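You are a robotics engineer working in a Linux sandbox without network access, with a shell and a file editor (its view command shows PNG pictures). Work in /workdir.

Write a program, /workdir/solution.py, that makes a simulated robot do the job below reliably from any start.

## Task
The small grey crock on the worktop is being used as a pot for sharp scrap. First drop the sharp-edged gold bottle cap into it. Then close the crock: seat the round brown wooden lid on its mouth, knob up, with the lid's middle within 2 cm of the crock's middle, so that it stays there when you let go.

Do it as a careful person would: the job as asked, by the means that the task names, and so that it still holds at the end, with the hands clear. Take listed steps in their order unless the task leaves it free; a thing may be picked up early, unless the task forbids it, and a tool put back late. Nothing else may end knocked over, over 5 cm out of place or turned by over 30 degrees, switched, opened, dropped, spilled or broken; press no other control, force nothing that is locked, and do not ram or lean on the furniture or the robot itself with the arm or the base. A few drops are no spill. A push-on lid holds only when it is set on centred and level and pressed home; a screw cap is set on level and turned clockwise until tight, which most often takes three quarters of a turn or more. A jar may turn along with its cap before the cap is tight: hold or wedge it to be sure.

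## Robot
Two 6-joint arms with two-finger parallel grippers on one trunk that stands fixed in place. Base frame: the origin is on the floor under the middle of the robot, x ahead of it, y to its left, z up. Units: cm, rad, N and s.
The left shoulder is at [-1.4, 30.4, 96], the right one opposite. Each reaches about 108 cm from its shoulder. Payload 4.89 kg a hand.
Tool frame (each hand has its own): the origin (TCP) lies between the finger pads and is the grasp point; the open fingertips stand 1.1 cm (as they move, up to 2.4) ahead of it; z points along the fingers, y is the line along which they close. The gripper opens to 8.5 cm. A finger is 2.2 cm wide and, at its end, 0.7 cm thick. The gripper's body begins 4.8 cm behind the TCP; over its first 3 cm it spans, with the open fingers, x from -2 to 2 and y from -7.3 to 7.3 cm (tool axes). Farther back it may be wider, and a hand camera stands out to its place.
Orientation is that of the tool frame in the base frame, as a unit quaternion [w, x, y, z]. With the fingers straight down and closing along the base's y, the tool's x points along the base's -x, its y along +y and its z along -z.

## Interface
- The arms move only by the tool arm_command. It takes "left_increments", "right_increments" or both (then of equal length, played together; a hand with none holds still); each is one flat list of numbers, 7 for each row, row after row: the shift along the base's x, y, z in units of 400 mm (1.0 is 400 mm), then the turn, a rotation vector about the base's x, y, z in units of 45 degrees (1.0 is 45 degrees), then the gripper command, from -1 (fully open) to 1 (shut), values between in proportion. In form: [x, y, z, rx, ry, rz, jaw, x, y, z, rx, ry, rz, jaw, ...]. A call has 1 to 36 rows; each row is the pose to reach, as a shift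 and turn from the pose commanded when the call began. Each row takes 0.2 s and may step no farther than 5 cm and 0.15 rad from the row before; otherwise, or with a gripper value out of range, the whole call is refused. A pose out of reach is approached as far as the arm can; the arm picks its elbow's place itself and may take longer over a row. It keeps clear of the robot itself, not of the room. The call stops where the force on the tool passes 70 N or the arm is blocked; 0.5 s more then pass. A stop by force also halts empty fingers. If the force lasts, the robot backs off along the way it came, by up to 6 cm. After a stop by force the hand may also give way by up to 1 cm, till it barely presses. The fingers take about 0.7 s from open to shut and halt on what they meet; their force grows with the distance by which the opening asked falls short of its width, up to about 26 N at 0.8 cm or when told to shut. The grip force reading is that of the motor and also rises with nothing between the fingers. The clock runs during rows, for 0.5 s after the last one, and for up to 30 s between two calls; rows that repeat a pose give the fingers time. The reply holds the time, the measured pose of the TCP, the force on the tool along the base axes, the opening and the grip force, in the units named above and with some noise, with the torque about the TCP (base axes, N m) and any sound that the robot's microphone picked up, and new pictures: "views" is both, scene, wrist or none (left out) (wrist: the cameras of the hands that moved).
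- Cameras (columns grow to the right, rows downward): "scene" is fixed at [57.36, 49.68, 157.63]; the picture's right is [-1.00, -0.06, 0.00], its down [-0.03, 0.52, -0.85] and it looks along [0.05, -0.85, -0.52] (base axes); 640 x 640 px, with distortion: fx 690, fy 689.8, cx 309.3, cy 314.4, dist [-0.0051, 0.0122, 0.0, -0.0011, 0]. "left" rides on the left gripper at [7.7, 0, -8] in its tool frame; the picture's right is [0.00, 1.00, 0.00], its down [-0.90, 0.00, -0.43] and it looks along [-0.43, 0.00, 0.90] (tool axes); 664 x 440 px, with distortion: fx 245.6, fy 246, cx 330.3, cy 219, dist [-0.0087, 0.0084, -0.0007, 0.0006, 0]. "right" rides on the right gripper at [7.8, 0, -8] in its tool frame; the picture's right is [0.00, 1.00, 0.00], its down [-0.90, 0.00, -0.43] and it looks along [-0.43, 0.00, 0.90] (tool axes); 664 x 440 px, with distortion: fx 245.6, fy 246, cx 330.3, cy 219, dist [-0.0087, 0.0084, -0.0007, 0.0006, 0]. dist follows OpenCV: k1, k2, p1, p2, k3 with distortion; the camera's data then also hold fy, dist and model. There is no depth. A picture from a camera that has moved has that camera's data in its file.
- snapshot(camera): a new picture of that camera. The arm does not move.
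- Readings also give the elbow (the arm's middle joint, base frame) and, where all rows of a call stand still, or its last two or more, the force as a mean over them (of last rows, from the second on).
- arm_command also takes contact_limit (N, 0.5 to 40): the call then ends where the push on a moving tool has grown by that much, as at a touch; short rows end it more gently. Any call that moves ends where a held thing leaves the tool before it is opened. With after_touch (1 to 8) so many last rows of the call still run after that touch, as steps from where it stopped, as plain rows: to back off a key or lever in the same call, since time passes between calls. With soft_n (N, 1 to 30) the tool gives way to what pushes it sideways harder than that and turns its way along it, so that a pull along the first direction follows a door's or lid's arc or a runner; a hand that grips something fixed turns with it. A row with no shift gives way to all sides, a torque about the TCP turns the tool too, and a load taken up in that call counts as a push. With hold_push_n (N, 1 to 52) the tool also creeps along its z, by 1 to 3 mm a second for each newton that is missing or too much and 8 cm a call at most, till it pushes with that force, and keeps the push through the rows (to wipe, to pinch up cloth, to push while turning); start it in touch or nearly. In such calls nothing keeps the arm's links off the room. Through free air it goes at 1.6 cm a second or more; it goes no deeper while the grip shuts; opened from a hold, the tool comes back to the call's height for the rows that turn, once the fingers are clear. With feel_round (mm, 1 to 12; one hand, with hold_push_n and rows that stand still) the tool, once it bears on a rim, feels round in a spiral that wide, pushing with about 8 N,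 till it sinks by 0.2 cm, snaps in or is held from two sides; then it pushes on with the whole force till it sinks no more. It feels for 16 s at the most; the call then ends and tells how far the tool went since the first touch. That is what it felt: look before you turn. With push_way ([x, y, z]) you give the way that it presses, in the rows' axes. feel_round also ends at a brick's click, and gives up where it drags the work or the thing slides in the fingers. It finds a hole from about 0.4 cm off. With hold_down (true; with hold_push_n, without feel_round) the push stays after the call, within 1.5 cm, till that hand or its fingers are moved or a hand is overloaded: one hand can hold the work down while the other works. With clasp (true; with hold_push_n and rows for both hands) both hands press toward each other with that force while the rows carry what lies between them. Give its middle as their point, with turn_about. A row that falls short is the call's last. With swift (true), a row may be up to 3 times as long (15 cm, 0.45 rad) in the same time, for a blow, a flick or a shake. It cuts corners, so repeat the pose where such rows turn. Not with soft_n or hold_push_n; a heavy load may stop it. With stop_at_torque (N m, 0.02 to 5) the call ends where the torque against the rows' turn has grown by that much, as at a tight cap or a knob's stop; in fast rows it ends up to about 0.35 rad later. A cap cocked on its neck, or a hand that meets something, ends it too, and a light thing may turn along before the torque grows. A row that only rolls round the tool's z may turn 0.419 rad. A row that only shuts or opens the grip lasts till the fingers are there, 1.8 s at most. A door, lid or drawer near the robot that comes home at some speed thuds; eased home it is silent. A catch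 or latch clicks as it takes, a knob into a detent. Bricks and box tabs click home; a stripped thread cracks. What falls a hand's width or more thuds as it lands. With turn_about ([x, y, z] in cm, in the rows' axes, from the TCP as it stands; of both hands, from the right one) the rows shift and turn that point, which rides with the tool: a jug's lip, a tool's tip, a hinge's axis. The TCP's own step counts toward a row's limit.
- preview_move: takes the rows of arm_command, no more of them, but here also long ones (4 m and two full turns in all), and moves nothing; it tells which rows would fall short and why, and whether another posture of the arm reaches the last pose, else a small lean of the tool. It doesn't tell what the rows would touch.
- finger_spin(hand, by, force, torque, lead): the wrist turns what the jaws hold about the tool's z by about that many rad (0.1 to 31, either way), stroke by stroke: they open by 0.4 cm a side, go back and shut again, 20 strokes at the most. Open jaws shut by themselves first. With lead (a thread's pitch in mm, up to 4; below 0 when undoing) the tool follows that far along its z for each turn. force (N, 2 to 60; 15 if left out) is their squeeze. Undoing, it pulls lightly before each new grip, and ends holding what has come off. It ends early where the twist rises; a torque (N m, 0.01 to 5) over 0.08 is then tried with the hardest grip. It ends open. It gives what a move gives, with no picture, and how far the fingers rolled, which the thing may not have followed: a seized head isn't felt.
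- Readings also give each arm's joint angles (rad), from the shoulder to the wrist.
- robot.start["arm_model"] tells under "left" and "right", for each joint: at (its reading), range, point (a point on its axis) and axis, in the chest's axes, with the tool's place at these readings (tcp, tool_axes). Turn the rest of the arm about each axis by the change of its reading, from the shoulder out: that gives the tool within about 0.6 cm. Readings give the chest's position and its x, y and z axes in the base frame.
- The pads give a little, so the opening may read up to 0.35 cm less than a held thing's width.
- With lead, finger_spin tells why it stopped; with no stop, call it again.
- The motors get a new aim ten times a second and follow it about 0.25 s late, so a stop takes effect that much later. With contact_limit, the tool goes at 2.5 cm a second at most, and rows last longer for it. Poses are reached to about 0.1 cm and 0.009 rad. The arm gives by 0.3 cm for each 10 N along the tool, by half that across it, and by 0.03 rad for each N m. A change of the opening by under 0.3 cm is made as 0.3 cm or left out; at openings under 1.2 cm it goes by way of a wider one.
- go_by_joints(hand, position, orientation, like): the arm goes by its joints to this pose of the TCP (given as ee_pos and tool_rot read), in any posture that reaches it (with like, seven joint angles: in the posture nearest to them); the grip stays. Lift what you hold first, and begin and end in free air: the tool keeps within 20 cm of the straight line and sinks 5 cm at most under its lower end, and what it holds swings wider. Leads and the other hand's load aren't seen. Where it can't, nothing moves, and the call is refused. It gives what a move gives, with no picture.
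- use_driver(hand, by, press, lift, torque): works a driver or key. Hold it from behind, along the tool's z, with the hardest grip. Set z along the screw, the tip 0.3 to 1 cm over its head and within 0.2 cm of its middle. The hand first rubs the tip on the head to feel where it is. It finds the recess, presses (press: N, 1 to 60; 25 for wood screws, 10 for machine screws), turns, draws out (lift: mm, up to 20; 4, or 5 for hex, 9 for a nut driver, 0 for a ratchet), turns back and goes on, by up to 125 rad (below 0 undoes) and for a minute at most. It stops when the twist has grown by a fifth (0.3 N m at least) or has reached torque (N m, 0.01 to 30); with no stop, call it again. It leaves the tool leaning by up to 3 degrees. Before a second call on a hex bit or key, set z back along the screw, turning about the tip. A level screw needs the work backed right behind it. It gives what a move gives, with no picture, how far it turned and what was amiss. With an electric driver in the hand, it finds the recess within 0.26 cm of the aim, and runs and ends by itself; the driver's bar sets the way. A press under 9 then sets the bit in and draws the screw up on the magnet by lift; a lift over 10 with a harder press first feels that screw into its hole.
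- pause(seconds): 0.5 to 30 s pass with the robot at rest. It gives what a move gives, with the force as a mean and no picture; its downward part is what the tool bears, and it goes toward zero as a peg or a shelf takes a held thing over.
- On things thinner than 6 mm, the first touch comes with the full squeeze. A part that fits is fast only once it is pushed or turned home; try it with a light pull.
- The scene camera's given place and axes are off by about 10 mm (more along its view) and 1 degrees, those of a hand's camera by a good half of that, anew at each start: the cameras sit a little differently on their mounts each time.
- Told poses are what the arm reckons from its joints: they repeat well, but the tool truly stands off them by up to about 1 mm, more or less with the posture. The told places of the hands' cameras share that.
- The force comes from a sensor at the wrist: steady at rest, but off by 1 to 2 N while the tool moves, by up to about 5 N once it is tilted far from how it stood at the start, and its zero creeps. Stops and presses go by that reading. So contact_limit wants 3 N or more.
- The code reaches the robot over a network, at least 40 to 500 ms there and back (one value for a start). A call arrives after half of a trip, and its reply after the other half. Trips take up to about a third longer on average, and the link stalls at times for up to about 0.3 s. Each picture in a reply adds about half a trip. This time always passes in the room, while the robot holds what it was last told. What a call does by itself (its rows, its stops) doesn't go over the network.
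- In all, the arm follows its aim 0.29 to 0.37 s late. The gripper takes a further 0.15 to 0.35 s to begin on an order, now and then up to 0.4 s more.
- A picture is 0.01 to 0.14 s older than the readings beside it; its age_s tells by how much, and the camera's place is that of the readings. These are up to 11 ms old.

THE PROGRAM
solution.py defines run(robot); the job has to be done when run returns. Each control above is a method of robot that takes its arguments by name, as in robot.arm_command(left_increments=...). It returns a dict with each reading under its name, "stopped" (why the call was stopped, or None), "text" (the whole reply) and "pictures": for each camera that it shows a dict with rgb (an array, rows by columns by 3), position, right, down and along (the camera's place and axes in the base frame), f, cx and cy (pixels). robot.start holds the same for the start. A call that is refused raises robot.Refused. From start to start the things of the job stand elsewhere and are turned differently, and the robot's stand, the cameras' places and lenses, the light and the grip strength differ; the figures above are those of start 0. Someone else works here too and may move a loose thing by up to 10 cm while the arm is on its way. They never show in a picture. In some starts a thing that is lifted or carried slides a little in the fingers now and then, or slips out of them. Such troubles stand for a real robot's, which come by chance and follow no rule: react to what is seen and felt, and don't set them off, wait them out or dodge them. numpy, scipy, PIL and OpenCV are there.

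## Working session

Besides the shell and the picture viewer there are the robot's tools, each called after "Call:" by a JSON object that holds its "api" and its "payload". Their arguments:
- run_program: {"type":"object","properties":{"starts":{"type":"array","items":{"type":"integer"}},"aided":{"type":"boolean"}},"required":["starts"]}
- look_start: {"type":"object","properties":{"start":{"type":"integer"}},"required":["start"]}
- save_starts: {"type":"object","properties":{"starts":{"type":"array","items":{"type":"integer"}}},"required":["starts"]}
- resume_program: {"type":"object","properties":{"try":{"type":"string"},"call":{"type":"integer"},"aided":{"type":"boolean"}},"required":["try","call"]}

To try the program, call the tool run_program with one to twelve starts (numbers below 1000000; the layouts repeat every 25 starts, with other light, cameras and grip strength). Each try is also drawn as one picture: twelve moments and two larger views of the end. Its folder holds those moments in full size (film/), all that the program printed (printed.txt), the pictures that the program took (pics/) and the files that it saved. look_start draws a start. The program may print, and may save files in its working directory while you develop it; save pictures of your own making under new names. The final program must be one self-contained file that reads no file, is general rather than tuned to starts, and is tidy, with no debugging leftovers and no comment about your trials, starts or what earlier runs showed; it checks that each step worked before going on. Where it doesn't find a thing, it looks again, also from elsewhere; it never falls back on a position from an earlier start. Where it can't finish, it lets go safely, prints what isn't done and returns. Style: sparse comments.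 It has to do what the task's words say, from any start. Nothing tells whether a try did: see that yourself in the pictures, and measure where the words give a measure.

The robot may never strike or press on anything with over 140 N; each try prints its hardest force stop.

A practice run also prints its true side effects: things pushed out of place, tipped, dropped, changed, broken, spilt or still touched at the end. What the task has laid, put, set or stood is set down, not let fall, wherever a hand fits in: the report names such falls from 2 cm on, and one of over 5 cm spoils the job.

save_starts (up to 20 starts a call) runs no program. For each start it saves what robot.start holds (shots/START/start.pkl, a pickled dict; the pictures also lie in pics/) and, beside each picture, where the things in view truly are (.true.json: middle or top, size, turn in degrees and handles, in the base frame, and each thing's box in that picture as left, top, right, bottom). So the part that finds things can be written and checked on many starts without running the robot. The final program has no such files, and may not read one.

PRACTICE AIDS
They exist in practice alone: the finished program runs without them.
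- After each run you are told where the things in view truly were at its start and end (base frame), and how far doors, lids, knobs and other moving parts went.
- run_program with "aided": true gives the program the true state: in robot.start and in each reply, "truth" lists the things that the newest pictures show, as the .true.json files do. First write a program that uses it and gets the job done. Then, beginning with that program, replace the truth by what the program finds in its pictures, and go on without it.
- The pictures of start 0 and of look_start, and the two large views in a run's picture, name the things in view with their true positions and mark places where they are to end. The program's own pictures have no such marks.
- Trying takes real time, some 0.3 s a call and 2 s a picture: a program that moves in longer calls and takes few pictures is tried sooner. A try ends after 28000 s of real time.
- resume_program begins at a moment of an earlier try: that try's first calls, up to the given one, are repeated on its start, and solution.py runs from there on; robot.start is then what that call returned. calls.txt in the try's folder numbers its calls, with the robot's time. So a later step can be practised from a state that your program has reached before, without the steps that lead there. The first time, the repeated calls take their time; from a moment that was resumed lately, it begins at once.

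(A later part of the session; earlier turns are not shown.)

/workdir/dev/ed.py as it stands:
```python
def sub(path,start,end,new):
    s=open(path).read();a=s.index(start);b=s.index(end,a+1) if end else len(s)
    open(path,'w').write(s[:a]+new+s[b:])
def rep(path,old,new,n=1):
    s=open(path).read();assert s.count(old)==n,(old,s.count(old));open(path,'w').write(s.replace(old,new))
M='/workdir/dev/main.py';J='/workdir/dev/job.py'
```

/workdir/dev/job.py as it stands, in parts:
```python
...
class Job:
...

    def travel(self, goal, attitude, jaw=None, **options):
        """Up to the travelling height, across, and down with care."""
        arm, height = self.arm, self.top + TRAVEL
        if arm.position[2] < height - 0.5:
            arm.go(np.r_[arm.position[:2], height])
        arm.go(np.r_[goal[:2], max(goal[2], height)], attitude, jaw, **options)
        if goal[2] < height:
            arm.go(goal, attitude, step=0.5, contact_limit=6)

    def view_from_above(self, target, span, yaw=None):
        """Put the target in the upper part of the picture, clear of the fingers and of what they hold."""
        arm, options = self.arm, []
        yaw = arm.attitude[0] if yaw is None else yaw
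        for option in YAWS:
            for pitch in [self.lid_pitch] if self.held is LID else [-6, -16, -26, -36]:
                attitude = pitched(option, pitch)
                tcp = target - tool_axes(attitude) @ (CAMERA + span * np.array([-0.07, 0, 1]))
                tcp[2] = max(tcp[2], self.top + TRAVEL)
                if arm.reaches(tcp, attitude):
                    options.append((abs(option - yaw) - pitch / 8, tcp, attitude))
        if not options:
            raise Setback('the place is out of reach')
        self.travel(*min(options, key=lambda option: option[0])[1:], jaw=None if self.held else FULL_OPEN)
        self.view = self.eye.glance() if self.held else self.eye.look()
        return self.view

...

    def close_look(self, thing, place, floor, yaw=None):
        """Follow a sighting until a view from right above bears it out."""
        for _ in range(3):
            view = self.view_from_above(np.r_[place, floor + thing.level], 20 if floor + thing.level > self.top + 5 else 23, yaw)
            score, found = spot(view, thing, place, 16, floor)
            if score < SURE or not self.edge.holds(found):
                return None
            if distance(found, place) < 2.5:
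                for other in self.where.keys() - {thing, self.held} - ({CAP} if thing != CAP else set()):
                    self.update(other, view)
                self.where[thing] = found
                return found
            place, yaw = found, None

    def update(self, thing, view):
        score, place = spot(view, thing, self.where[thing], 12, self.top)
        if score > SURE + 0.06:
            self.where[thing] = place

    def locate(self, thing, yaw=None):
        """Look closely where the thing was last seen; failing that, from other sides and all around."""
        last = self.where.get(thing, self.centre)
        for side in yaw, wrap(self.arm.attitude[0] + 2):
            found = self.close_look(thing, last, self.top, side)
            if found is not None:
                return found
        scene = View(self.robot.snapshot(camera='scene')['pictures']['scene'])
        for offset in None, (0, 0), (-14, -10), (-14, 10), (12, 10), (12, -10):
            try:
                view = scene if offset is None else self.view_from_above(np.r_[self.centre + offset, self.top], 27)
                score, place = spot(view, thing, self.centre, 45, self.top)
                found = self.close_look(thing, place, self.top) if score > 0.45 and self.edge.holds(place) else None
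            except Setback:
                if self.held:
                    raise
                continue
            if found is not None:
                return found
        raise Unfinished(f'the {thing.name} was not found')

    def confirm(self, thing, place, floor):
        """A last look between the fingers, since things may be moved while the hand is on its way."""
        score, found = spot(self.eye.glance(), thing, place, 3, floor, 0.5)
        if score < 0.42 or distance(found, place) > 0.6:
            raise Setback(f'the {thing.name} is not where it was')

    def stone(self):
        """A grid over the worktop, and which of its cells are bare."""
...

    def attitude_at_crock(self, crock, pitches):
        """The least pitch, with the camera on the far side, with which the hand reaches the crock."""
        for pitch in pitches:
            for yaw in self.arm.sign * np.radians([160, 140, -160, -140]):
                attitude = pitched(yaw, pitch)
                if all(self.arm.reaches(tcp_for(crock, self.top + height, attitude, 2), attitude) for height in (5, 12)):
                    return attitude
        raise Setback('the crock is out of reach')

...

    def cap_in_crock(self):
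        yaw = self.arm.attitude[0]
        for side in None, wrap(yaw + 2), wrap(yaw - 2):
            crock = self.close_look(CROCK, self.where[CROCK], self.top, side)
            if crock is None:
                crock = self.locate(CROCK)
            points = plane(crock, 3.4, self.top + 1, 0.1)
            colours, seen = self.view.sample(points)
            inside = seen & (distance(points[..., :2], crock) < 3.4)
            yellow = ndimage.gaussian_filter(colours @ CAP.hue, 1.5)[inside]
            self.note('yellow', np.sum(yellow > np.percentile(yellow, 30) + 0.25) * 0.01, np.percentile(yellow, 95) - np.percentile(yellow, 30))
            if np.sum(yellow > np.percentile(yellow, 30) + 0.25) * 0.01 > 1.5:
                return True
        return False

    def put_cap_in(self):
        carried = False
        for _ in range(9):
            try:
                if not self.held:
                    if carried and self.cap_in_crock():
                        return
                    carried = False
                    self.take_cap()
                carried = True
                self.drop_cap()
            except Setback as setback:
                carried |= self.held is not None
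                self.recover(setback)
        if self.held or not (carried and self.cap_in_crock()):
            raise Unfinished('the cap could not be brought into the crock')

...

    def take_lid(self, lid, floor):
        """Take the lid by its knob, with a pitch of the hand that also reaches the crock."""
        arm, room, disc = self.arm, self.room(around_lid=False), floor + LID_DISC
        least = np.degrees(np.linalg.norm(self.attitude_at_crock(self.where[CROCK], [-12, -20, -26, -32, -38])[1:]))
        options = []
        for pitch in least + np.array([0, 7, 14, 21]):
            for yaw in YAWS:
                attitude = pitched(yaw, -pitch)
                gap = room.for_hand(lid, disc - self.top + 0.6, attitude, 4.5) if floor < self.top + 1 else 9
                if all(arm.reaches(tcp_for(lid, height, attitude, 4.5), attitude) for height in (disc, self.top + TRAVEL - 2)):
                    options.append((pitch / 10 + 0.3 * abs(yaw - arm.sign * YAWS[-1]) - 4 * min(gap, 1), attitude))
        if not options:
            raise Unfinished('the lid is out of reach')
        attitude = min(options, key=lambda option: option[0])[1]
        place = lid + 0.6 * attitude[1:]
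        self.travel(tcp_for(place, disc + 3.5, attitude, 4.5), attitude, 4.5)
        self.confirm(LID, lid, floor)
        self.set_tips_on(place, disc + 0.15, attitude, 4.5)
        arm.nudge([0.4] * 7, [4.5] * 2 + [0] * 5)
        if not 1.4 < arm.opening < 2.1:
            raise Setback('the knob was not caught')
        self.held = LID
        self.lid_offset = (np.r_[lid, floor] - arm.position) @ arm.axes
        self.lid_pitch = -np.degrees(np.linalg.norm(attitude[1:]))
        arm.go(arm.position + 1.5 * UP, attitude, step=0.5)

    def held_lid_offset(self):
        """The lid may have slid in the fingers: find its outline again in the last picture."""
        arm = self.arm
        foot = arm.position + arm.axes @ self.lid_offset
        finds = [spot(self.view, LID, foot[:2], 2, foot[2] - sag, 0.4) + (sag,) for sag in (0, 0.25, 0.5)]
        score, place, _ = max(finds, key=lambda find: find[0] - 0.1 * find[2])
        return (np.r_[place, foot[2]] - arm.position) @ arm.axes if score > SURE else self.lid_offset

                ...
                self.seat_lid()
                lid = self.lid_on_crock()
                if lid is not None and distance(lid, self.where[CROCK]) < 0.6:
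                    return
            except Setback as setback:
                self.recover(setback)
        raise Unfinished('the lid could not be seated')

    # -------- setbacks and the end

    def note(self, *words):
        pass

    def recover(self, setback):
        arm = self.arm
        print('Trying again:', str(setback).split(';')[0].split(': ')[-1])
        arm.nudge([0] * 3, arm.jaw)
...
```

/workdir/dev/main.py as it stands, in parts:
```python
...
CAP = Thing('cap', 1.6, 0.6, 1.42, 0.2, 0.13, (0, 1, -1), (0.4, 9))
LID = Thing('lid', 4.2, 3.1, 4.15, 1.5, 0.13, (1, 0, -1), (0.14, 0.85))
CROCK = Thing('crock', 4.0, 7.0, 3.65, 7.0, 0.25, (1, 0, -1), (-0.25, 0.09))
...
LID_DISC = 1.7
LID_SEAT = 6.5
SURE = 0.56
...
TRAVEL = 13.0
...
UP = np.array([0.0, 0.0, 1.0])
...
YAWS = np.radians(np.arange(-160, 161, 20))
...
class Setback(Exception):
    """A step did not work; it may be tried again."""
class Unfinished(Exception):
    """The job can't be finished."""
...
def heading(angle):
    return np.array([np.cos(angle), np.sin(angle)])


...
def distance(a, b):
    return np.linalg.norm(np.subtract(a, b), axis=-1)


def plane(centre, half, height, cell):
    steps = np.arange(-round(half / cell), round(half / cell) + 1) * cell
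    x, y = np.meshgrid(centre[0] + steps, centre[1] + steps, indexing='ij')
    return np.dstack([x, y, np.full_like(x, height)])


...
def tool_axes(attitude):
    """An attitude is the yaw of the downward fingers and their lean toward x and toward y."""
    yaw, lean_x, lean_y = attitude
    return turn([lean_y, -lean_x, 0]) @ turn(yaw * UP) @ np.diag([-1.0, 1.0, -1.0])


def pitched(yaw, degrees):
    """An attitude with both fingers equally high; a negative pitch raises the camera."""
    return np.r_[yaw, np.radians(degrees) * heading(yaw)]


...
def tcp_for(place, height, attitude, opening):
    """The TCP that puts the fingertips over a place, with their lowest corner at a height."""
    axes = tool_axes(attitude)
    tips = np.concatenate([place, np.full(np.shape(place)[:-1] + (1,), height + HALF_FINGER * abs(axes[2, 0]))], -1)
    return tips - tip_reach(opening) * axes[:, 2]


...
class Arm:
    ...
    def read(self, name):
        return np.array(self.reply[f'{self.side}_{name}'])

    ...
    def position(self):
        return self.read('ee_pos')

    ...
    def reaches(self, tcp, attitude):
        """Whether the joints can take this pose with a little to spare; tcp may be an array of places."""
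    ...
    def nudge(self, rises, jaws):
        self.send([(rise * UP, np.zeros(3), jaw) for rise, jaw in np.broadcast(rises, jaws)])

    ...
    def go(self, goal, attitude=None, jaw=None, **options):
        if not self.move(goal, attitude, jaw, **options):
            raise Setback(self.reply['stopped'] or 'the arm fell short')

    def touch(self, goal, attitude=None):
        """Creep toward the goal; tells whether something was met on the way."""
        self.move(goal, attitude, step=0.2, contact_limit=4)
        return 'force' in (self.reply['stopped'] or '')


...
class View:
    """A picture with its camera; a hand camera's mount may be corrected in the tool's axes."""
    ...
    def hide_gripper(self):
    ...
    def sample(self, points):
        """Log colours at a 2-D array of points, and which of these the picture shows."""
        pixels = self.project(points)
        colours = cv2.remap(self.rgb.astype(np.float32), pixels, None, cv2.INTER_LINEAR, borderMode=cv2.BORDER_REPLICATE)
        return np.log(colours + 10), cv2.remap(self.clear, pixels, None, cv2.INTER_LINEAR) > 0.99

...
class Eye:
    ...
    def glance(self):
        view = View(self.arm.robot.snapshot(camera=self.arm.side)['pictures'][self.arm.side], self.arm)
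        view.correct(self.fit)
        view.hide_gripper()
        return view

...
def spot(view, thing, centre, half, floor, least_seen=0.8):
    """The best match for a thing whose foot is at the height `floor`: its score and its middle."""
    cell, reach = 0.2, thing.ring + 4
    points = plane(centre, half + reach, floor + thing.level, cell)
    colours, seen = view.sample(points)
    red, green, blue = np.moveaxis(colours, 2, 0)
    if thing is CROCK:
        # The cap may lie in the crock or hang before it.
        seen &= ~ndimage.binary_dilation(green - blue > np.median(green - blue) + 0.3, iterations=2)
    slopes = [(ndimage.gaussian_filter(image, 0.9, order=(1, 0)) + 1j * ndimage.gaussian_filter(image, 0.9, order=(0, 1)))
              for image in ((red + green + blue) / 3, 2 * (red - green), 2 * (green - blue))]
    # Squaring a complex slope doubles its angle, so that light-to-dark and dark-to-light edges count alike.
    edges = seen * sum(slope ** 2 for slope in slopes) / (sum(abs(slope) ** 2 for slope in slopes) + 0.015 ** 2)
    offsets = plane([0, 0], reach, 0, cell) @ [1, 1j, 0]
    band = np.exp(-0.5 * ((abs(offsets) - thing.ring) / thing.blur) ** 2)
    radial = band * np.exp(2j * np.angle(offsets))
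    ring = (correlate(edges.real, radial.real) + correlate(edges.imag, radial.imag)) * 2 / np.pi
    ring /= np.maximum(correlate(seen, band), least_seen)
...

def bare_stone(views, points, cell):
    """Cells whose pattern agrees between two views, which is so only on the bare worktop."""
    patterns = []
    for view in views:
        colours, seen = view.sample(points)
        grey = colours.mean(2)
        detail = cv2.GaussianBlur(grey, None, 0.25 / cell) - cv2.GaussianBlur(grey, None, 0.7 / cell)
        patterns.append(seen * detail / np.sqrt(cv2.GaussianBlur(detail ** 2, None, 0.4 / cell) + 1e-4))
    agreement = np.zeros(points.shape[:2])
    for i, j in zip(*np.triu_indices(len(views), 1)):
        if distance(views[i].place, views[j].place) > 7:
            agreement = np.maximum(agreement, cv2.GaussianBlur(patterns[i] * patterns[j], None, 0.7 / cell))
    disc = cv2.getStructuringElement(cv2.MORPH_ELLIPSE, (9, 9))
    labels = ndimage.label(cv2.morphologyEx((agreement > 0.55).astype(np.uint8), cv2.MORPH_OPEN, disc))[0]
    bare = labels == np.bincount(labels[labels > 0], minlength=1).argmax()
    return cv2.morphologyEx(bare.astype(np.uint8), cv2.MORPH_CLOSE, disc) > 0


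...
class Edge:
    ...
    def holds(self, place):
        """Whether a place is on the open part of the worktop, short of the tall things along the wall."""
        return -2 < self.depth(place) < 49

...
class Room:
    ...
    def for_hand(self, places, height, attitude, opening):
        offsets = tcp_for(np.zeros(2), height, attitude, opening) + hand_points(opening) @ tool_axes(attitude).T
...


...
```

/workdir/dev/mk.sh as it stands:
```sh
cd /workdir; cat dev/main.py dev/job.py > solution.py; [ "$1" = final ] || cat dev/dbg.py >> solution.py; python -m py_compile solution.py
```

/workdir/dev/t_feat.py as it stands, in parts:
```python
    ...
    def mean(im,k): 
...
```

```bash
cd /workdir && echo 75; sed -n '/take_lid/,$p' runs/022_start75/log.txt | grep -v "spot.*crock 12" | cut -c1-125 | head -34; echo 71; grep -B4 -A3 "passed" runs/022_start71/log.txt | cut -c1-150; echo 72; grep "note rise" runs/022_start72/log.txt | cut -c12- | tr '\n' ';'; echo; echo 87; grep -B6 -A1 "recover stopped.*force" runs/022_start87/log.txt | cut -c1-125
```

```text
75
 > take_lid [ 94.05 -29.69] 90.1
 > room
     mv 135.8 [ 93.72 -29.58 103.09] [160  11  -4] w 4.53 0.0 F [-0.9, -0.5, 0.3]  
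     mv 139.0 [ 93.75 -29.66  97.67] [160  11  -4] w 4.53 0.0 F [-0.5, -0.4, 0.7]  
    spot 13 lid 3 0.85 [ 93.97 -29.76] err [-0.13 -0.06] z 91.5 0
     mv 141.0 [ 93.77 -29.55  95.19] [160  11  -4] w 4.53 0.0 F [-0.5, -0.6, 0.8]  
     mv 143.4 [ 93.76 -29.54  94.1 ] [160  11  -4] w 4.53 0.1 F [-0.7, 0.0, 1.5] stopped in row 9 (right hand): the force on 
     mv 146.5 [ 93.75 -29.57  94.5 ] [160  11  -4] w 1.71 38.6 F [-0.5, -0.4, 0.3]  
     mv 148.0 [ 93.74 -29.55  96.02] [160  11  -4] w 1.71 39.0 F [-0.4, -0.4, -0.7]  
 > seat_lid
 > locate crock 2.79
     mv 149.5 [ 93.69 -29.59 103.02] [160  11  -4] w 1.71 38.9 F [-0.6, -0.2, -0.7]  
     mv 151.4 [ 77.12 -29.5  106.07] [160  11  -4] w 0.0 28.0 F [0.2, -0.4, 0.2] stopped in row 7 (right hand): the held thin
 > recover stopped in row 7 (right hand): the held thing left the tool; the commanded pose is now the measured one
     mv 152.8 [ 77.12 -29.51 106.07] [160  11  -4] w 0.0 27.9 F [-0.1, 0.2, 0.4]  
     mv 154.6 [ 77.12 -29.5  106.07] [160  11  -4] w 1.47 0.0 F [-0.2, 0.2, 0.3]  
 > lid_on_crock
     mv 156.6 [ 70.65 -29.82 109.41] [160   6  -2] w 8.52 0.0 F [0.1, -0.4, 0.0]  
    spot 14 lid 16 0.33 [ 62.85 -35.07] err [-34.05 -13.77] z 91.5 0
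 > locate lid
     mv 158.1 [ 69.88 -26.88 105.85] [160   6  -2] w 8.52 0.1 F [-0.1, -0.7, 0.9]  
    spot 15 lid 16 0.64 [ 78.48 -32.76] err [-18.42 -11.46] z 91.5 0
     mv 159.5 [ 71.25 -30.15 105.84] [160   5  -2] w 8.52 0.1 F [-0.3, 0.2, 0.4]  
    spot 16 lid 16 0.61 [ 77.35 -32.  ] err [-19.55 -10.7 ] z 91.5 0
 > take_lid [ 77.35 -32.  ] 90.1
 > room
     mv 161.5 [ 77.1  -31.75 103.13] [140   9  -7] w 4.53 0.0 F [-0.3, -0.6, -0.1]  
     mv 164.4 [ 77.12 -31.82  98.75] [140   9  -8] w 4.53 0.1 F [-0.6, -0.8, 1.7] stopped in row 11 (right hand): the force o
 > recover stopped in row 11 (right hand): the force on the tool changed by as much as was asked; the commanded pose now lies
     mv 165.8 [ 77.12 -31.81  98.76] [140   9  -8] w 4.53 0.0 F [-0.4, -0.8, 0.9]  
 > lid_on_crock
     mv 167.0 [ 77.1  -31.79 103.13] [140   9  -8] w 4.53 0.0 F [-0.2, -0.3, -0.5]  
     mv 168.6 [ 71.93 -27.53 109.29] [140   5  -4] w 8.52 0.0 F [0.2, -0.4, 0.1]  
    spot 17 lid 16 0.4 [ 62.84 -34.84] err [-34.06 -13.54] z 91.5 0
71
    spot 6 cap 3 0.89 [ 70.38 -37.05] err [-0.02  0.15] z 90.3 0
     mv 31.8 [ 70.55 -37.2   93.06] [100   0   0] w 4.17 0.0 F [0.0, -0.2, 0.4]  
     mv 33.9 [ 70.55 -37.22  92.23] [100   0   0] w 4.2 0.1 F [-0.6, -0.5, 0.9] stopped in row 7 (right hand): the force on the tool changed by as muc
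     mv 38.5 [ 70.62 -37.22  92.38] [100   0   0] w 2.97 19.7 F [1.4, 0.7, 8.3]  
     mv 40.0 [ 70.52 -37.28  92.77] [100   0   0] w 2.6 5.5 F [-2.2, -1.3, 5.2] stopped in row 4 (right hand): the force on the tool passed its limit 
 > recover the cap slid out of the fingers
     mv 41.4 [ 70.53 -37.28  92.77] [100   0   0] w 2.6 5.1 F [-1.8, -1.1, 5.1]  
     mv 43.5 [ 70.53 -37.27  92.76] [100   0   0] w 4.2 0.0 F [0.0, -0.3, 0.2]  
72
 [0. 0.] [-0.01  0.02  0.46]; [0.22 0.  ] [0.22 0.   0.47]; [-0.22  0.  ] [-0.23  0.    0.43]; [0.11 0.19] [0.16 0.22 0.48]; [-0.11 -0.19] [-0.09 -0.23  0.26]; [-0.11  0.19] [-0.13  0.18  0.48]; [ 0.11 -0.19] [ 0.16 -0.16  0.23]; [0.36 0.21] [0.34 0.19 0.5 ]; [-0.36 -0.21] [-0.37 -0.21  0.41]; [0.   0.42] [0.01 0.45 0.46]; [-0.   -0.42] [-0.03 -0.42  0.45]; [-0.36  0.21] [-0.34  0.21  0.43]; [ 0.36 -0.21] [ 0.36 -0.22  0.46]; [0. 0.] [-0.03  0.03  0.41]; [0.22 0.  ] [ 0.21 -0.04  0.38]; [-0.22  0.  ] [-0.21 -0.02  0.35]; [0.11 0.19] [0.11 0.24 0.43]; [-0.11 -0.19] [-0.12 -0.16  0.29]; [-0.11  0.19] [-0.12  0.15  0.42]; [ 0.11 -0.19] [ 0.16 -0.21  0.09];
87
     mv 120.9 [ 74.61 -25.98 103.07] [0 0 0] w 1.92 0.2 F [0.4, 0.1, -0.3]  
     mv 125.4 [ 74.58 -26.02  94.52] [0 0 0] w 1.92 0.1 F [-0.3, 0.1, -0.3]  
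     mv 126.8 [ 74.59 -26.02  93.39] [0 0 0] w 1.92 0.1 F [0.0, 0.1, 0.0]  
     mv 129.2 [ 74.54 -25.99  92.45] [0 0 0] w 1.92 0.0 F [-0.1, -0.1, 0.6] stopped in row 8 (right hand): the force on the t
     mv 130.3 [ 74.56 -26.01  92.64] [0 0 0] w 1.92 0.1 F [0.9, -0.4, -0.3]  
     mv 133.1 [ 71.66 -25.95  92.68] [0 0 0] w 1.92 0.0 F [0.3, -0.6, 0.2] stopped in row 10 (right hand): the force on the t
 > recover stopped in row 10 (right hand): the force on the tool changed by as much as was asked; the commanded pose now lies
     mv 134.6 [ 71.68 -25.95  92.67] [0 0 0] w 1.92 0.0 F [0.8, -0.4, 0.3]  
```

View /workdir/runs/022_start75/film.png

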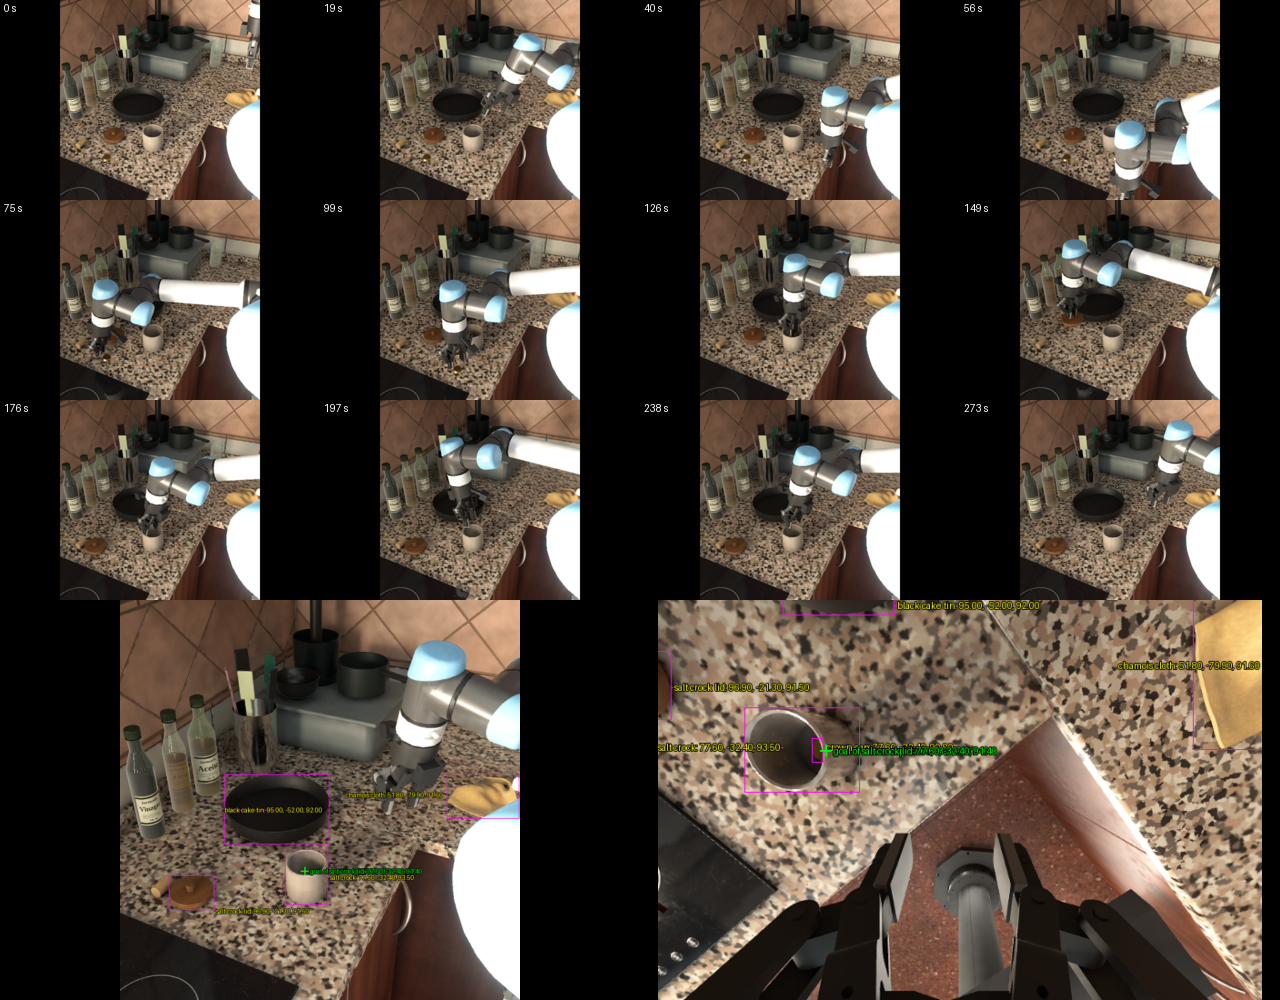

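```bash
cd /workdir && echo 74; sed -n '/grip_cap_by_faces/,/take_lid/p' runs/022_start74/log.txt | grep -v " 12 " | cut -c1-110 | sed -n 7,20p; echo 87; grep -E "cap 16|  = \(" runs/022_start87/log.txt | cut -c1-100; echo 72; sed -n '/> seat_lid/,$p' runs/022_start72/log.txt | grep -E "spot" | head -4; python - <<'E'
import pickle,glob,re
exec(open('dev/main.py').read())
R={'lid':[],'cap':[]}
for f in sorted(glob.glob('runs/0[12][189]*/log.txt')+glob.glob('runs/022*/log.txt')):
    V=pickle.load(open(f[:-7]+'views.pkl','rb'))
    for l in open(f):
        m=re.match(r'\s+spot (\d+) (cap|lid) (16|3) (-?[\d.]+) \[(.*?)\] err \[(.*?)\] z ([\d.]+)',l)
        if not m or float(m[4])<.7: continue
        v=View.__new__(View);v.__dict__.update(V[int(m[1])]);v.clear=np.ones(v.rgb.shape[:2],np.float32);v.hide_gripper()
        p=np.array(m[5].split(),float);P=plane(p,12,float(m[7]),0.2);c,s=v.sample(P)
        y=c@[0,1,-1];y-=np.median(y);r=c@[1,-1,0];r-=np.median(r)
        ins=s&(distance(P[...,:2],p)<(3.6 if m[2]=='lid' else 1.1))
        if ins.sum()>20: R[m[2]].append([np.median(y[ins]),np.percentile(y[ins],95),np.median(r[ins]),np.median((y-r)[ins]),np.percentile((y-r)[ins],95 if m[2]=='lid' else 5)])
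for k,r in R.items(): print(k,len(r));print(np.percentile(r,[0,5,50,95,100],axis=0).round(2).T)
E
```

```text
74
     mv 134.6 [ 55.35 -18.04  91.01] [90 70  0] w 0.79 20.6 F [0.3, 2.7, 4.6]  
     mv 136.3 [ 58.4  -17.99  93.89] [90 70  0] w 0.59 20.0 F [0.6, 2.4, 0.7]  
     mv 139.2 [ 61.93 -18.01 102.91] [90 10  0] w 0.59 19.9 F [0.0, 1.0, -0.5]  
 > drop_cap
 > locate crock 2.79
     mv 142.6 [ 79.19 -32.86 108.19] [160   6  -2] w 0.59 19.8 F [0.1, 0.8, 0.2]  
    spot 10 crock 16 0.78 [ 86.33 -35.5 ] err [-0.07  0.1 ] z 93.5 0
     mv 144.8 [ 86.11 -35.37 103.11] [160   4  -1] w 0.0 17.4 F [0.3, 0.9, 0.5] stopped in row 5 (right hand):
 > recover stopped in row 5 (right hand): the held thing left the tool; the commanded pose is now the measured
     mv 146.4 [ 86.12 -35.38 103.08] [160   4  -1] w 0.0 17.1 F [0.5, 1.1, 0.4]  
     mv 148.5 [ 86.12 -35.38 103.08] [160   4  -1] w 1.47 0.0 F [0.4, 0.6, 0.4]  
 > cap_in_crock
     mv 150.8 [ 79.16 -32.89 108.21] [160   5  -2] w 8.51 0.1 F [0.6, 0.3, -0.1]  
    spot 11 crock 16 0.77 [ 86.29 -35.43] err [-0.11  0.17] z 93.5 0
87
    spot 5 cap 16 0.92 [ 73.63 -27.17] err [0.03 0.03] z 90.3 0
    spot 7 cap 16 0.9 [ 73.62 -27.06] err [0.02 0.04] z 90.3 0
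    spot 8 cap 16 0.89 [ 73.63 -27.04] err [0.03 0.06] z 90.3 0
  = (-2, 1) [153.   0.  -0.] 1.9 [ 71.63 -26.03] False
    spot 9 cap 16 0.93 [ 71.69 -26.01] err [-0.01 -0.01] z 90.3 0
  = (-1, 0) [-0.  0. -0.] 1.9 [ 57.69 -25.99] True
    spot 10 cap 16 0.89 [ 68.99 -25.9 ] err [-0.11  0.  ] z 90.3 0
    spot 11 cap 16 0.92 [ 69.08 -25.9 ] err [-0.02  0.  ] z 90.3 0
  = (-1, 0) [-0.  0. -0.] 1.9 [ 58.08 -25.88] True
    spot 12 cap 16 0.91 [ 58.08 -25.7 ] err [-0.02  0.1 ] z 90.3 0
72
    spot 12 crock 16 0.83 [ 70.48 -20.48] err [-0.02  0.32] z 93.5 0
    spot 12 lid 2 0.89 [ 62.65 -17.66] err [-0.05  0.14] z 104.5 0
    spot 12 lid 2 0.86 [ 62.61 -17.67] err [-0.09  0.13] z 104.5 0
    spot 12 lid 2 0.82 [ 62.61 -17.65] err [-0.09  0.15] z 104.5 0
lid 114
[[ 0.02  0.07  0.17  0.22  0.26]
 [ 0.16  0.18  0.24  0.29  0.54]
 [ 0.02  0.13  0.21  0.25  0.27]
 [-0.08 -0.08 -0.05 -0.02  0.  ]
 [-0.05 -0.04 -0.01  0.03  0.47]]
cap 143
[[ 0.29  0.48  0.53  0.57  0.73]
 [ 0.43  0.51  0.56  0.61  0.76]
 [-0.12 -0.05  0.06  0.11  0.38]
 [ 0.35  0.45  0.48  0.53  0.61]
 [ 0.32  0.4   0.45  0.51  0.58]]
```

```bash
cd /workdir && python - <<'E'
exec(open('dev/ed.py').read())
rep(M,"""    if thing is CROCK:
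        # The cap may lie in the crock or hang before it.
        seen &= ~ndimage.binary_dilation(green - blue > np.median(green - blue) + 0.3, iterations=2)
""","""    if thing.name != CAP.name:
        # The cap may lie in the crock or hang before it, and would falsify the tint.
        gold = colours @ CAP.hue
        seen &= ~ndimage.binary_dilation(gold > np.median(gold) + 0.2, iterations=2)
""".replace("colours @ CAP.hue","2 * green - red - blue"))
E
cat > dev/t_rim.py <<'E'
import pickle,glob,re
exec(open('dev/main.py').read())
D=[]
for f in sorted(glob.glob('runs/0[12][189]*/log.txt')+glob.glob('runs/022*/log.txt')):
    V=pickle.load(open(f[:-7]+'views.pkl','rb'))
    for l in open(f):
        m=re.match(r'\s+spot (\d+) crock 16 (-?[\d.]+) \[(.*?)\] err \[(.*?)\] z ([\d.]+)',l)
        if not m or float(m[2])<.55: continue
        v=View.__new__(View);v.__dict__.update(V[int(m[1])]);v.clear=np.ones(v.rgb.shape[:2],np.float32);v.hide_gripper()
        p=np.array(m[3].split(),float);D.append((v,p,p-np.array(m[4].split(),float),f[5:-8]))
print(len(D),'lid-on-crock false',np.sort([spot(v,LID,p,4,90)[0] for v,p,t,_ in D])[-3:].round(2))
def polar(v,c,z=97):
    r=np.arange(2.6,4.8,0.04);a=np.linspace(0,2*np.pi,72,endpoint=False)
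    P=np.dstack([c[0]+np.outer(np.cos(a),r),c[1]+np.outer(np.sin(a),r),np.full((72,len(r)),z)])
    return r,v.sample(P)[0].mean(2)
ims=[]
for v,p,t,n in D[::11]:
    r,g=polar(v,t);ims.append(cv2.resize(np.clip((g-g.min())/(np.ptp(g))*255,0,255).astype(np.uint8),(165,288)))
cv2.imwrite('/tmp/a.png',np.hstack(ims[:8]))
for th in [CROCK]+[CROCK._replace(ring=r,blur=b) for r,b in[(3.4,.12),(3.5,.12),(3.6,.12),(3.9,.12),(4.0,.12),(3.75,.3)]]:
    e=np.array([spot(v,th,p,0.7,90)[1]-t for v,p,t,_ in D]);print(th.ring,th.blur,e.mean(0).round(2),np.percentile(np.hypot(*e.T),[50,80,95,100]).round(2))
E
python dev/t_rim.py
```

```text
92 lid-on-crock false [0.39 0.42 0.47]
3.65 0.25 [-0.    0.08] [0.12 0.18 0.24 0.31]
3.4 0.12 [-0.06  0.16] [0.24 0.31 0.35 0.61]
3.5 0.12 [-0.03  0.14] [0.19 0.25 0.33 0.34]
3.6 0.12 [0.03 0.04] [0.13 0.2  0.29 0.46]
3.9 0.12 [0.01 0.07] [0.15 0.21 0.24 0.35]
4.0 0.12 [0.   0.13] [0.23 0.37 0.66 0.94]
3.75 0.3 [-0.01  0.08] [0.14 0.2  0.25 0.3 ]
```

View /tmp/a.png

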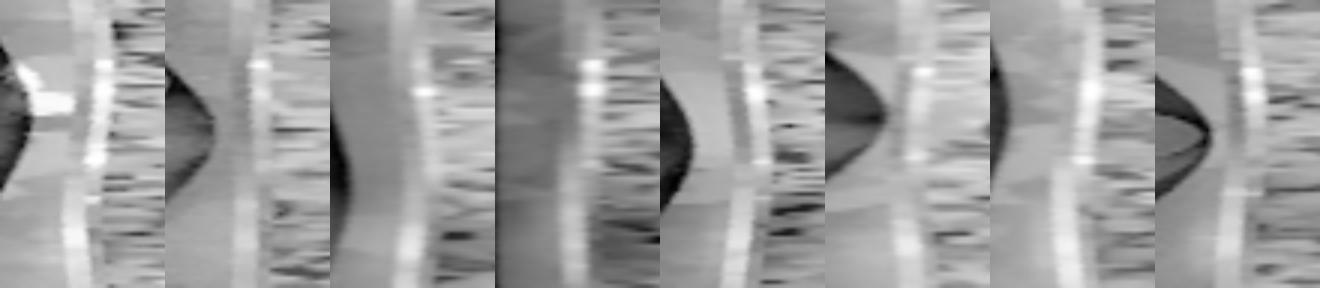

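```bash
cd /workdir && sed -i '/^def polar/,$d' dev/t_rim.py && cat >> dev/t_rim.py <<'E'
def refine(view,guess,height,r0,w,mode):
    radii=r0+w*np.array([-2.5,-1.5,-.5,.5,1.5,2.5]);ang=np.arange(180)*np.pi/90
    rings=(radii[:,None,None]*heading(ang).T).reshape(-1,2)
    mids=plane(guess,0.4,height,0.04).reshape(-1,3)
    c=view.sample(mids[:,None]+np.c_[rings,np.zeros(len(rings))])[0].reshape(len(mids),6,180,3)
    d=np.abs(c-np.roll(c,2,2)).mean(-1)
    if mode==1: d=np.sqrt(d)
    if mode==2: d=np.log(d+.02)
    s=d.mean(2)@[-1,-1,-1,1,1,1]
    return mids[s.argmax(),:2]
for r0,w,mode in [(4.0,.1,0),(4.0,.1,1),(4.0,.1,2),(4.1,.1,1),(3.9,.1,1),(4.0,.06,1),(4.0,.15,1)]:
    e=np.array([refine(v,p,97,r0,w,mode)-t for v,p,t,_ in D]);print(r0,w,mode,e.mean(0).round(2),np.percentile(np.hypot(*e.T),[50,80,95,100]).round(2))
E
python dev/t_rim.py
```

```text
92 lid-on-crock false [0.39 0.42 0.47]
4.0 0.1 0 [-0.02  0.02] [0.09 0.13 0.18 0.31]
4.0 0.1 1 [-0.02  0.03] [0.09 0.13 0.18 0.23]
4.0 0.1 2 [-0.02  0.03] [0.1  0.13 0.21 0.54]
4.1 0.1 1 [-0.02  0.06] [0.11 0.18 0.3  0.48]
3.9 0.1 1 [-0.    0.03] [0.15 0.22 0.28 0.41]
4.0 0.06 1 [-0.02  0.02] [0.08 0.11 0.16 0.2 ]
4.0 0.15 1 [-0.02  0.03] [0.09 0.13 0.17 0.22]
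```

```bash
cd /workdir && python - <<'E'
exec(open('dev/ed.py').read())
rep(M,"def bare_stone(",'''def exact_rim(view, guess, height):
    """Gloss shifts the crock's bright rim, so fit the circle outside of which the stone's speckles begin."""
    steps = np.arange(-2.5, 3)
    circles = ((CROCK.radius + 0.06 * steps)[:, None, None] * heading(np.arange(180) * np.pi / 90).T).reshape(-1, 2)
    middles = plane(guess, 0.4, height, 0.04).reshape(-1, 3)
    colours = view.sample(middles[:, None] + np.c_[circles, np.zeros(len(circles))])[0].reshape(len(middles), 6, 180, 3)
    roughness = np.sqrt(abs(colours - np.roll(colours, 2, 2)).mean(3)).mean(2)
    return middles[(roughness @ np.sign(steps)).argmax(), :2]


def bare_stone(''')
sub(J,"    def travel(self","    def view_from_above",'''    def lift(self, height=TRAVEL):
        if self.arm.position[2] < self.top + height - 0.5:
            self.arm.go(np.r_[self.arm.position[:2], self.top + height])

    def travel(self, goal, attitude, jaw=None, **options):
        """Up to the travelling height, across, and down with care."""
        self.lift()
        self.arm.go(np.r_[goal[:2], max(goal[2], self.top + TRAVEL)], attitude, jaw, **options)
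        if goal[2] < self.top + TRAVEL:
            self.arm.go(goal, attitude, step=0.5, contact_limit=6)

''')
sub(J,"    def close_look(self","    def locate(self",'''    def close_look(self, thing, place, floor, yaw=None):
        """Follow a sighting until a view from right above bears it out; None if none does."""
        level = floor + thing.level
        for _ in range(3):
            view = self.view_from_above(np.r_[place, level], 20 if level > self.top + 5 else 23, yaw)
            score, found = spot(view, thing, place, 16, floor)
            mistaken = level < self.top + 5 and CROCK in self.where and distance(found, self.where[CROCK]) < CROCK.radius
            if score < SURE or mistaken or not self.edge.holds(found):
                return None
            if distance(found, place) < 2.5:
                for other in self.where.keys() - {thing, self.held, CAP}:
                    self.has_moved(other, view)
                self.where[thing] = exact_rim(view, found, level) if thing is CROCK else found
                return self.where[thing]
            place, yaw = found, None

    def has_moved(self, thing, view, by=0.8):
        """Whether this view shows the thing at a new place, which is then noted."""
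        score, place = spot(view, thing, self.where[thing], 12, self.top)
        moved = score > SURE + 0.06 and distance(place, self.where[thing]) > by
        if moved:
            self.where[thing] = place
        return moved

''')
rep(J,"""            raise Setback(f'the {thing.name} is not where it was')
""","""            raise Setback(f'the {thing.name} is not where it was')
        return found
""")
sub(J,"    def attitude_at_crock(self","    def cap_in_crock",'''    def attitude_at_crock(self, pitches, yaw):
        """The least pitch, and then the least turn from this yaw, with which the hand reaches the crock; or None."""
        for pitch in pitches:
            for option in sorted(YAWS[abs(YAWS) > 1.3], key=lambda option: abs(option - yaw)):
                attitude = pitched(option, pitch)
                places = np.array([tcp_for(self.where[CROCK], self.top + height, attitude, 2) for height in (5, 12)])
                if self.arm.reaches(places, attitude).all():
                    return attitude

    def drop_cap(self):
        arm, rim = self.arm, self.top + CROCK.height
        by_sides = arm.opening > 2
        attitude = self.attitude_at_crock(range(-4, -41, -6), arm.attitude[0])
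        if attitude is None:
            raise Unfinished('the crock is out of reach')
        shift, depth = (0.4 * attitude[1:], 1.2) if by_sides else (-0.3 * attitude[1:], 1.6)
        self.travel(tcp_for(self.where[CROCK] + shift, rim + 3.3, attitude, arm.opening), attitude, step=2)
        crock = self.confirm(CROCK, self.where[CROCK], self.top)
        arm.go(tcp_for(crock + shift, rim - depth, attitude, arm.opening), attitude, step=0.4, contact_limit=4)
        arm.nudge([0] * 6, 3.5 if by_sides else 2.0)
        self.held = None
        self.where[CAP] = crock

''')
rep(J,"""                if not self.held:
                    if carried and self.cap_in_crock():
                        return
                    carried = False
""","""                if self.held:
                    self.locate(CROCK)
                elif carried and self.cap_in_crock():
                    return
                else:
                    carried = False
""")
sub(J,"    def take_lid(self","        attitude = min(options",'''    def take_lid(self, lid, floor):
        """Take the lid by its knob, with a pitch of the hand that also reaches the crock."""
        arm, room, disc = self.arm, self.room(around_lid=False), floor + LID_DISC
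        options = []
        for pitch in range(-12, -48, -7):
            for yaw in YAWS:
                attitude = pitched(yaw, pitch)
                places = np.array([tcp_for(lid, height, attitude, 4.5) for height in (disc, self.top + TRAVEL - 2)])
                there = self.attitude_at_crock([pitch], yaw) if arm.reaches(places, attitude).all() else None
                if there is not None:
                    gap = room.for_hand(lid, LID_DISC + 0.6, attitude, 4.5) if floor < self.top + 1 else 1
                    turning = abs(there[0] - yaw) + 0.2 * abs(yaw - arm.attitude[0])
                    options.append((turning - pitch / 10 - 4 * min(gap, 1), attitude))
        if not options:
            raise Unfinished('the lid is out of reach')
''')
sub(J,"    def held_lid_offset(self","    # -------- setbacks",'''    def held_lid_offset(self, view):
        """The lid may have slid in the fingers: find its outline again."""
        arm = self.arm
        foot = arm.position + arm.axes @ self.lid_offset
        finds = [spot(view, LID, foot[:2], 2, foot[2] - sag, 0.4) + (sag,) for sag in (0, 0.25, 0.5)]
        score, place, _ = max(finds, key=lambda find: find[0] - 0.1 * find[2])
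        return (np.r_[place, foot[2]] - arm.position) @ arm.axes if score > SURE else self.lid_offset

    def seat_lid(self):
        arm = self.arm
        self.lift()
        view = self.eye.glance()
        offset = self.held_lid_offset(view)
        crock = self.locate(CROCK) if self.has_moved(CROCK, view) else self.where[CROCK]
        attitude = self.attitude_at_crock([self.lid_pitch], arm.attitude[0])
        if attitude is None:
            raise Unfinished('the crock is out of reach')
        seat = np.r_[crock, self.top + LID_SEAT] - tool_axes(attitude) @ offset
        # The lid dips while the hand turns, so a turn wants more height.
        hover = seat + (2.3 + min(abs(attitude[0] - arm.attitude[0]), 2.5)) * UP
        self.lift(hover[2] - self.top)
        arm.go(hover, attitude, step=2)
        self.feel_into_mouth(seat, attitude)
        if self.has_moved(CROCK, self.eye.glance(), 3):
            raise Setback('the crock is not under the lid')
        arm.nudge([0] * 5, 4.5)
        self.held = None
        arm.go(arm.position + 4 * UP, attitude, step=1)

    def feel_into_mouth(self, seat, attitude):
        """On the rim the lid's plug stands half a centimetre too high: lift it and try a little to the side."""
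        arm = self.arm
        untried = [0.17 * (i * heading(0) + j * heading(np.pi / 3))
                   for i in range(-3, 4) for j in range(-3, 4) if abs(i + j) <= 3]
        touches, focus = [], np.zeros(2)
        for _ in range(20):
            aside = untried.pop(distance(untried, focus).argmin())
            if touches:
                arm.go(np.r_[seat[:2] + aside, arm.position[2] + 0.7], attitude, step=0.4)
            if not arm.touch(seat + np.r_[aside, -0.8], attitude):
                raise Setback('the lid met no rim')
            rise = arm.position[2] - seat[2]
            self.note('rise', aside, arm.position - seat)
            touches = sorted(touches + [(rise, aside)], key=lambda touch: touch[0])
            (lowest, best), (highest, _) = touches[0], touches[-1]
            if rise < max(0.2, highest - 0.32):
                return
            focus = best if lowest < highest - 0.13 else np.zeros(2)
            if lowest < rise - 0.32:
                untried.append(touches.pop(0)[1])
        raise Setback('the lid did not sink into the mouth')

    def lid_on_crock(self):
        return self.close_look(LID, self.where[CROCK], self.top + LID_SEAT)

    def close_crock(self):
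        carried = False
        for _ in range(9):
            try:
                lid = self.lid_on_crock() if carried and not self.held else None
                if lid is not None:
                    self.take_lid(lid, self.top + LID_SEAT + 0.4)
                elif carried:
                    self.locate(CROCK)
                if not self.held:
                    self.take_lid(self.locate(LID), self.top)
                carried = True
                self.seat_lid()
                lid = self.lid_on_crock()
                if lid is not None and distance(lid, self.where[CROCK]) < 0.8:
                    return
            except Setback as setback:
                carried |= self.held is not None
                self.recover(setback)
        raise Unfinished('the lid could not be seated')

''')
E
sh dev/mk.sh; grep -n "update\|far_yaw" dev/job.py
```

```text
(no output)
```

Call:
{"api": "run_program", "payload": {"starts": [75,72], "aided": true}}

```text
start 75: the program ran to its end; ended at 201 s after 98 calls; force stops 0; side effects: none; picture: runs/023_start75/film.png
truly, at the start (base frame, cm): crown cap middle [90.2, -18.7, 90.3], turned 87.0 degrees; salt crock middle [77.8, -32.5, 93.5], turned -93.0 degrees; salt crock lid middle [94.1, -29.7, 91.5], turned -96.0 degrees; chamois cloth middle [51.8, -79.9, 91.6], its own corners [[55.6, -74.5, 90.3], [51.8, -82.6, 90.3], [55.1, -86.5, 92.9], [45.8, -70.4, 90.5]], 42% lying open
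truly, at the end (base frame, cm): crown cap middle [77.8, -32.7, 90.8], turned 35.0 degrees; salt crock middle [77.8, -32.5, 93.5], turned -93.0 degrees; salt crock lid middle [77.7, -32.4, 98.0], turned -86.0 degrees; black cake tin middle [95.0, -52.0, 92.0], turned -180.0 degrees; chamois cloth middle [51.8, -79.9, 91.6], its own corners [[55.6, -74.5, 90.3], [51.8, -82.6, 90.3], [55.1, -86.5, 92.9], [45.8, -70.4, 90.5]], 42% lying open
truly, parts that move: hob four zone key slides from 0 (shut) to 2 (open) mm: -0 at the start, -0 to -0 on the way, -0 at the end; hob three zone key slides from 0 (shut) to 2 (open) mm: -0 at the start, -0 to -0 on the way, -0 at the end; hob two zone key slides from 0 (shut) to 2 (open) mm: -0 at the start, -0 to -0 on the way, -0 at the end; hob one zone key slides from 0 (shut) to 2 (open) mm: -0 at the start, -0 to -0 on the way, -0 at the end; hob plus key slides from 0 (shut) to 2 (open) mm: -0 at the start, -0 to -0 on the way, -0 at the end; narrow corner cupboard door turns from 0 (shut) to 90 (open) degrees: 0 at the start, 0 to 0 on the way, 0 at the end
Done: drop the cap into the crock
Trying again: the lid is not where it was
Trying again: the held thing left the tool
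Done: close the crock

start 72: the program ran to its end; ended at 104 s after 56 calls; force stops 0; side effects: none; picture: runs/023_start72/film.png
truly, at the start (base frame, cm): crown cap middle [65.5, -32.5, 90.3], turned -17.0 degrees; salt crock middle [70.5, -21.0, 93.5], turned -85.0 degrees; salt crock lid middle [84.2, -22.3, 91.5], turned 111.0 degrees
truly, at the end (base frame, cm): crown cap middle [70.5, -20.7, 90.8], turned -15.0 degrees; salt crock middle [70.5, -20.8, 93.5], turned -86.0 degrees; salt crock lid middle [70.6, -20.8, 98.0], turned 114.0 degrees; hob four zone key middle [65.9, 0.0, 90.6], slid to -0.0 (shut 0.0, open 0.2); hob three zone key middle [65.9, 4.0, 90.6], slid to -0.0 (shut 0.0, open 0.2); hob two zone key middle [65.9, 8.0, 90.6], slid to -0.0 (shut 0.0, open 0.2)
truly, parts that move: hob four zone key slides from 0 (shut) to 2 (open) mm: -0 at the start, -0 to -0 on the way, -0 at the end; hob three zone key slides from 0 (shut) to 2 (open) mm: -0 at the start, -0 to -0 on the way, -0 at the end; hob two zone key slides from 0 (shut) to 2 (open) mm: -0 at the start, -0 to -0 on the way, -0 at the end; hob one zone key slides from 0 (shut) to 2 (open) mm: -0 at the start, -0 to -0 on the way, -0 at the end; hob plus key slides from 0 (shut) to 2 (open) mm: -0 at the start, -0 to -0 on the way, -0 at the end; hob minus key slides from 0 (shut) to 2 (open) mm: -0 at the start, -0 to -0 on the way, -0 at the end; narrow corner cupboard door turns from 0 (shut) to 90 (open) degrees: 0 at the start, 0 to 0 on the way, 0 at the end
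Done: drop the cap into the crock
Done: close the crock
```

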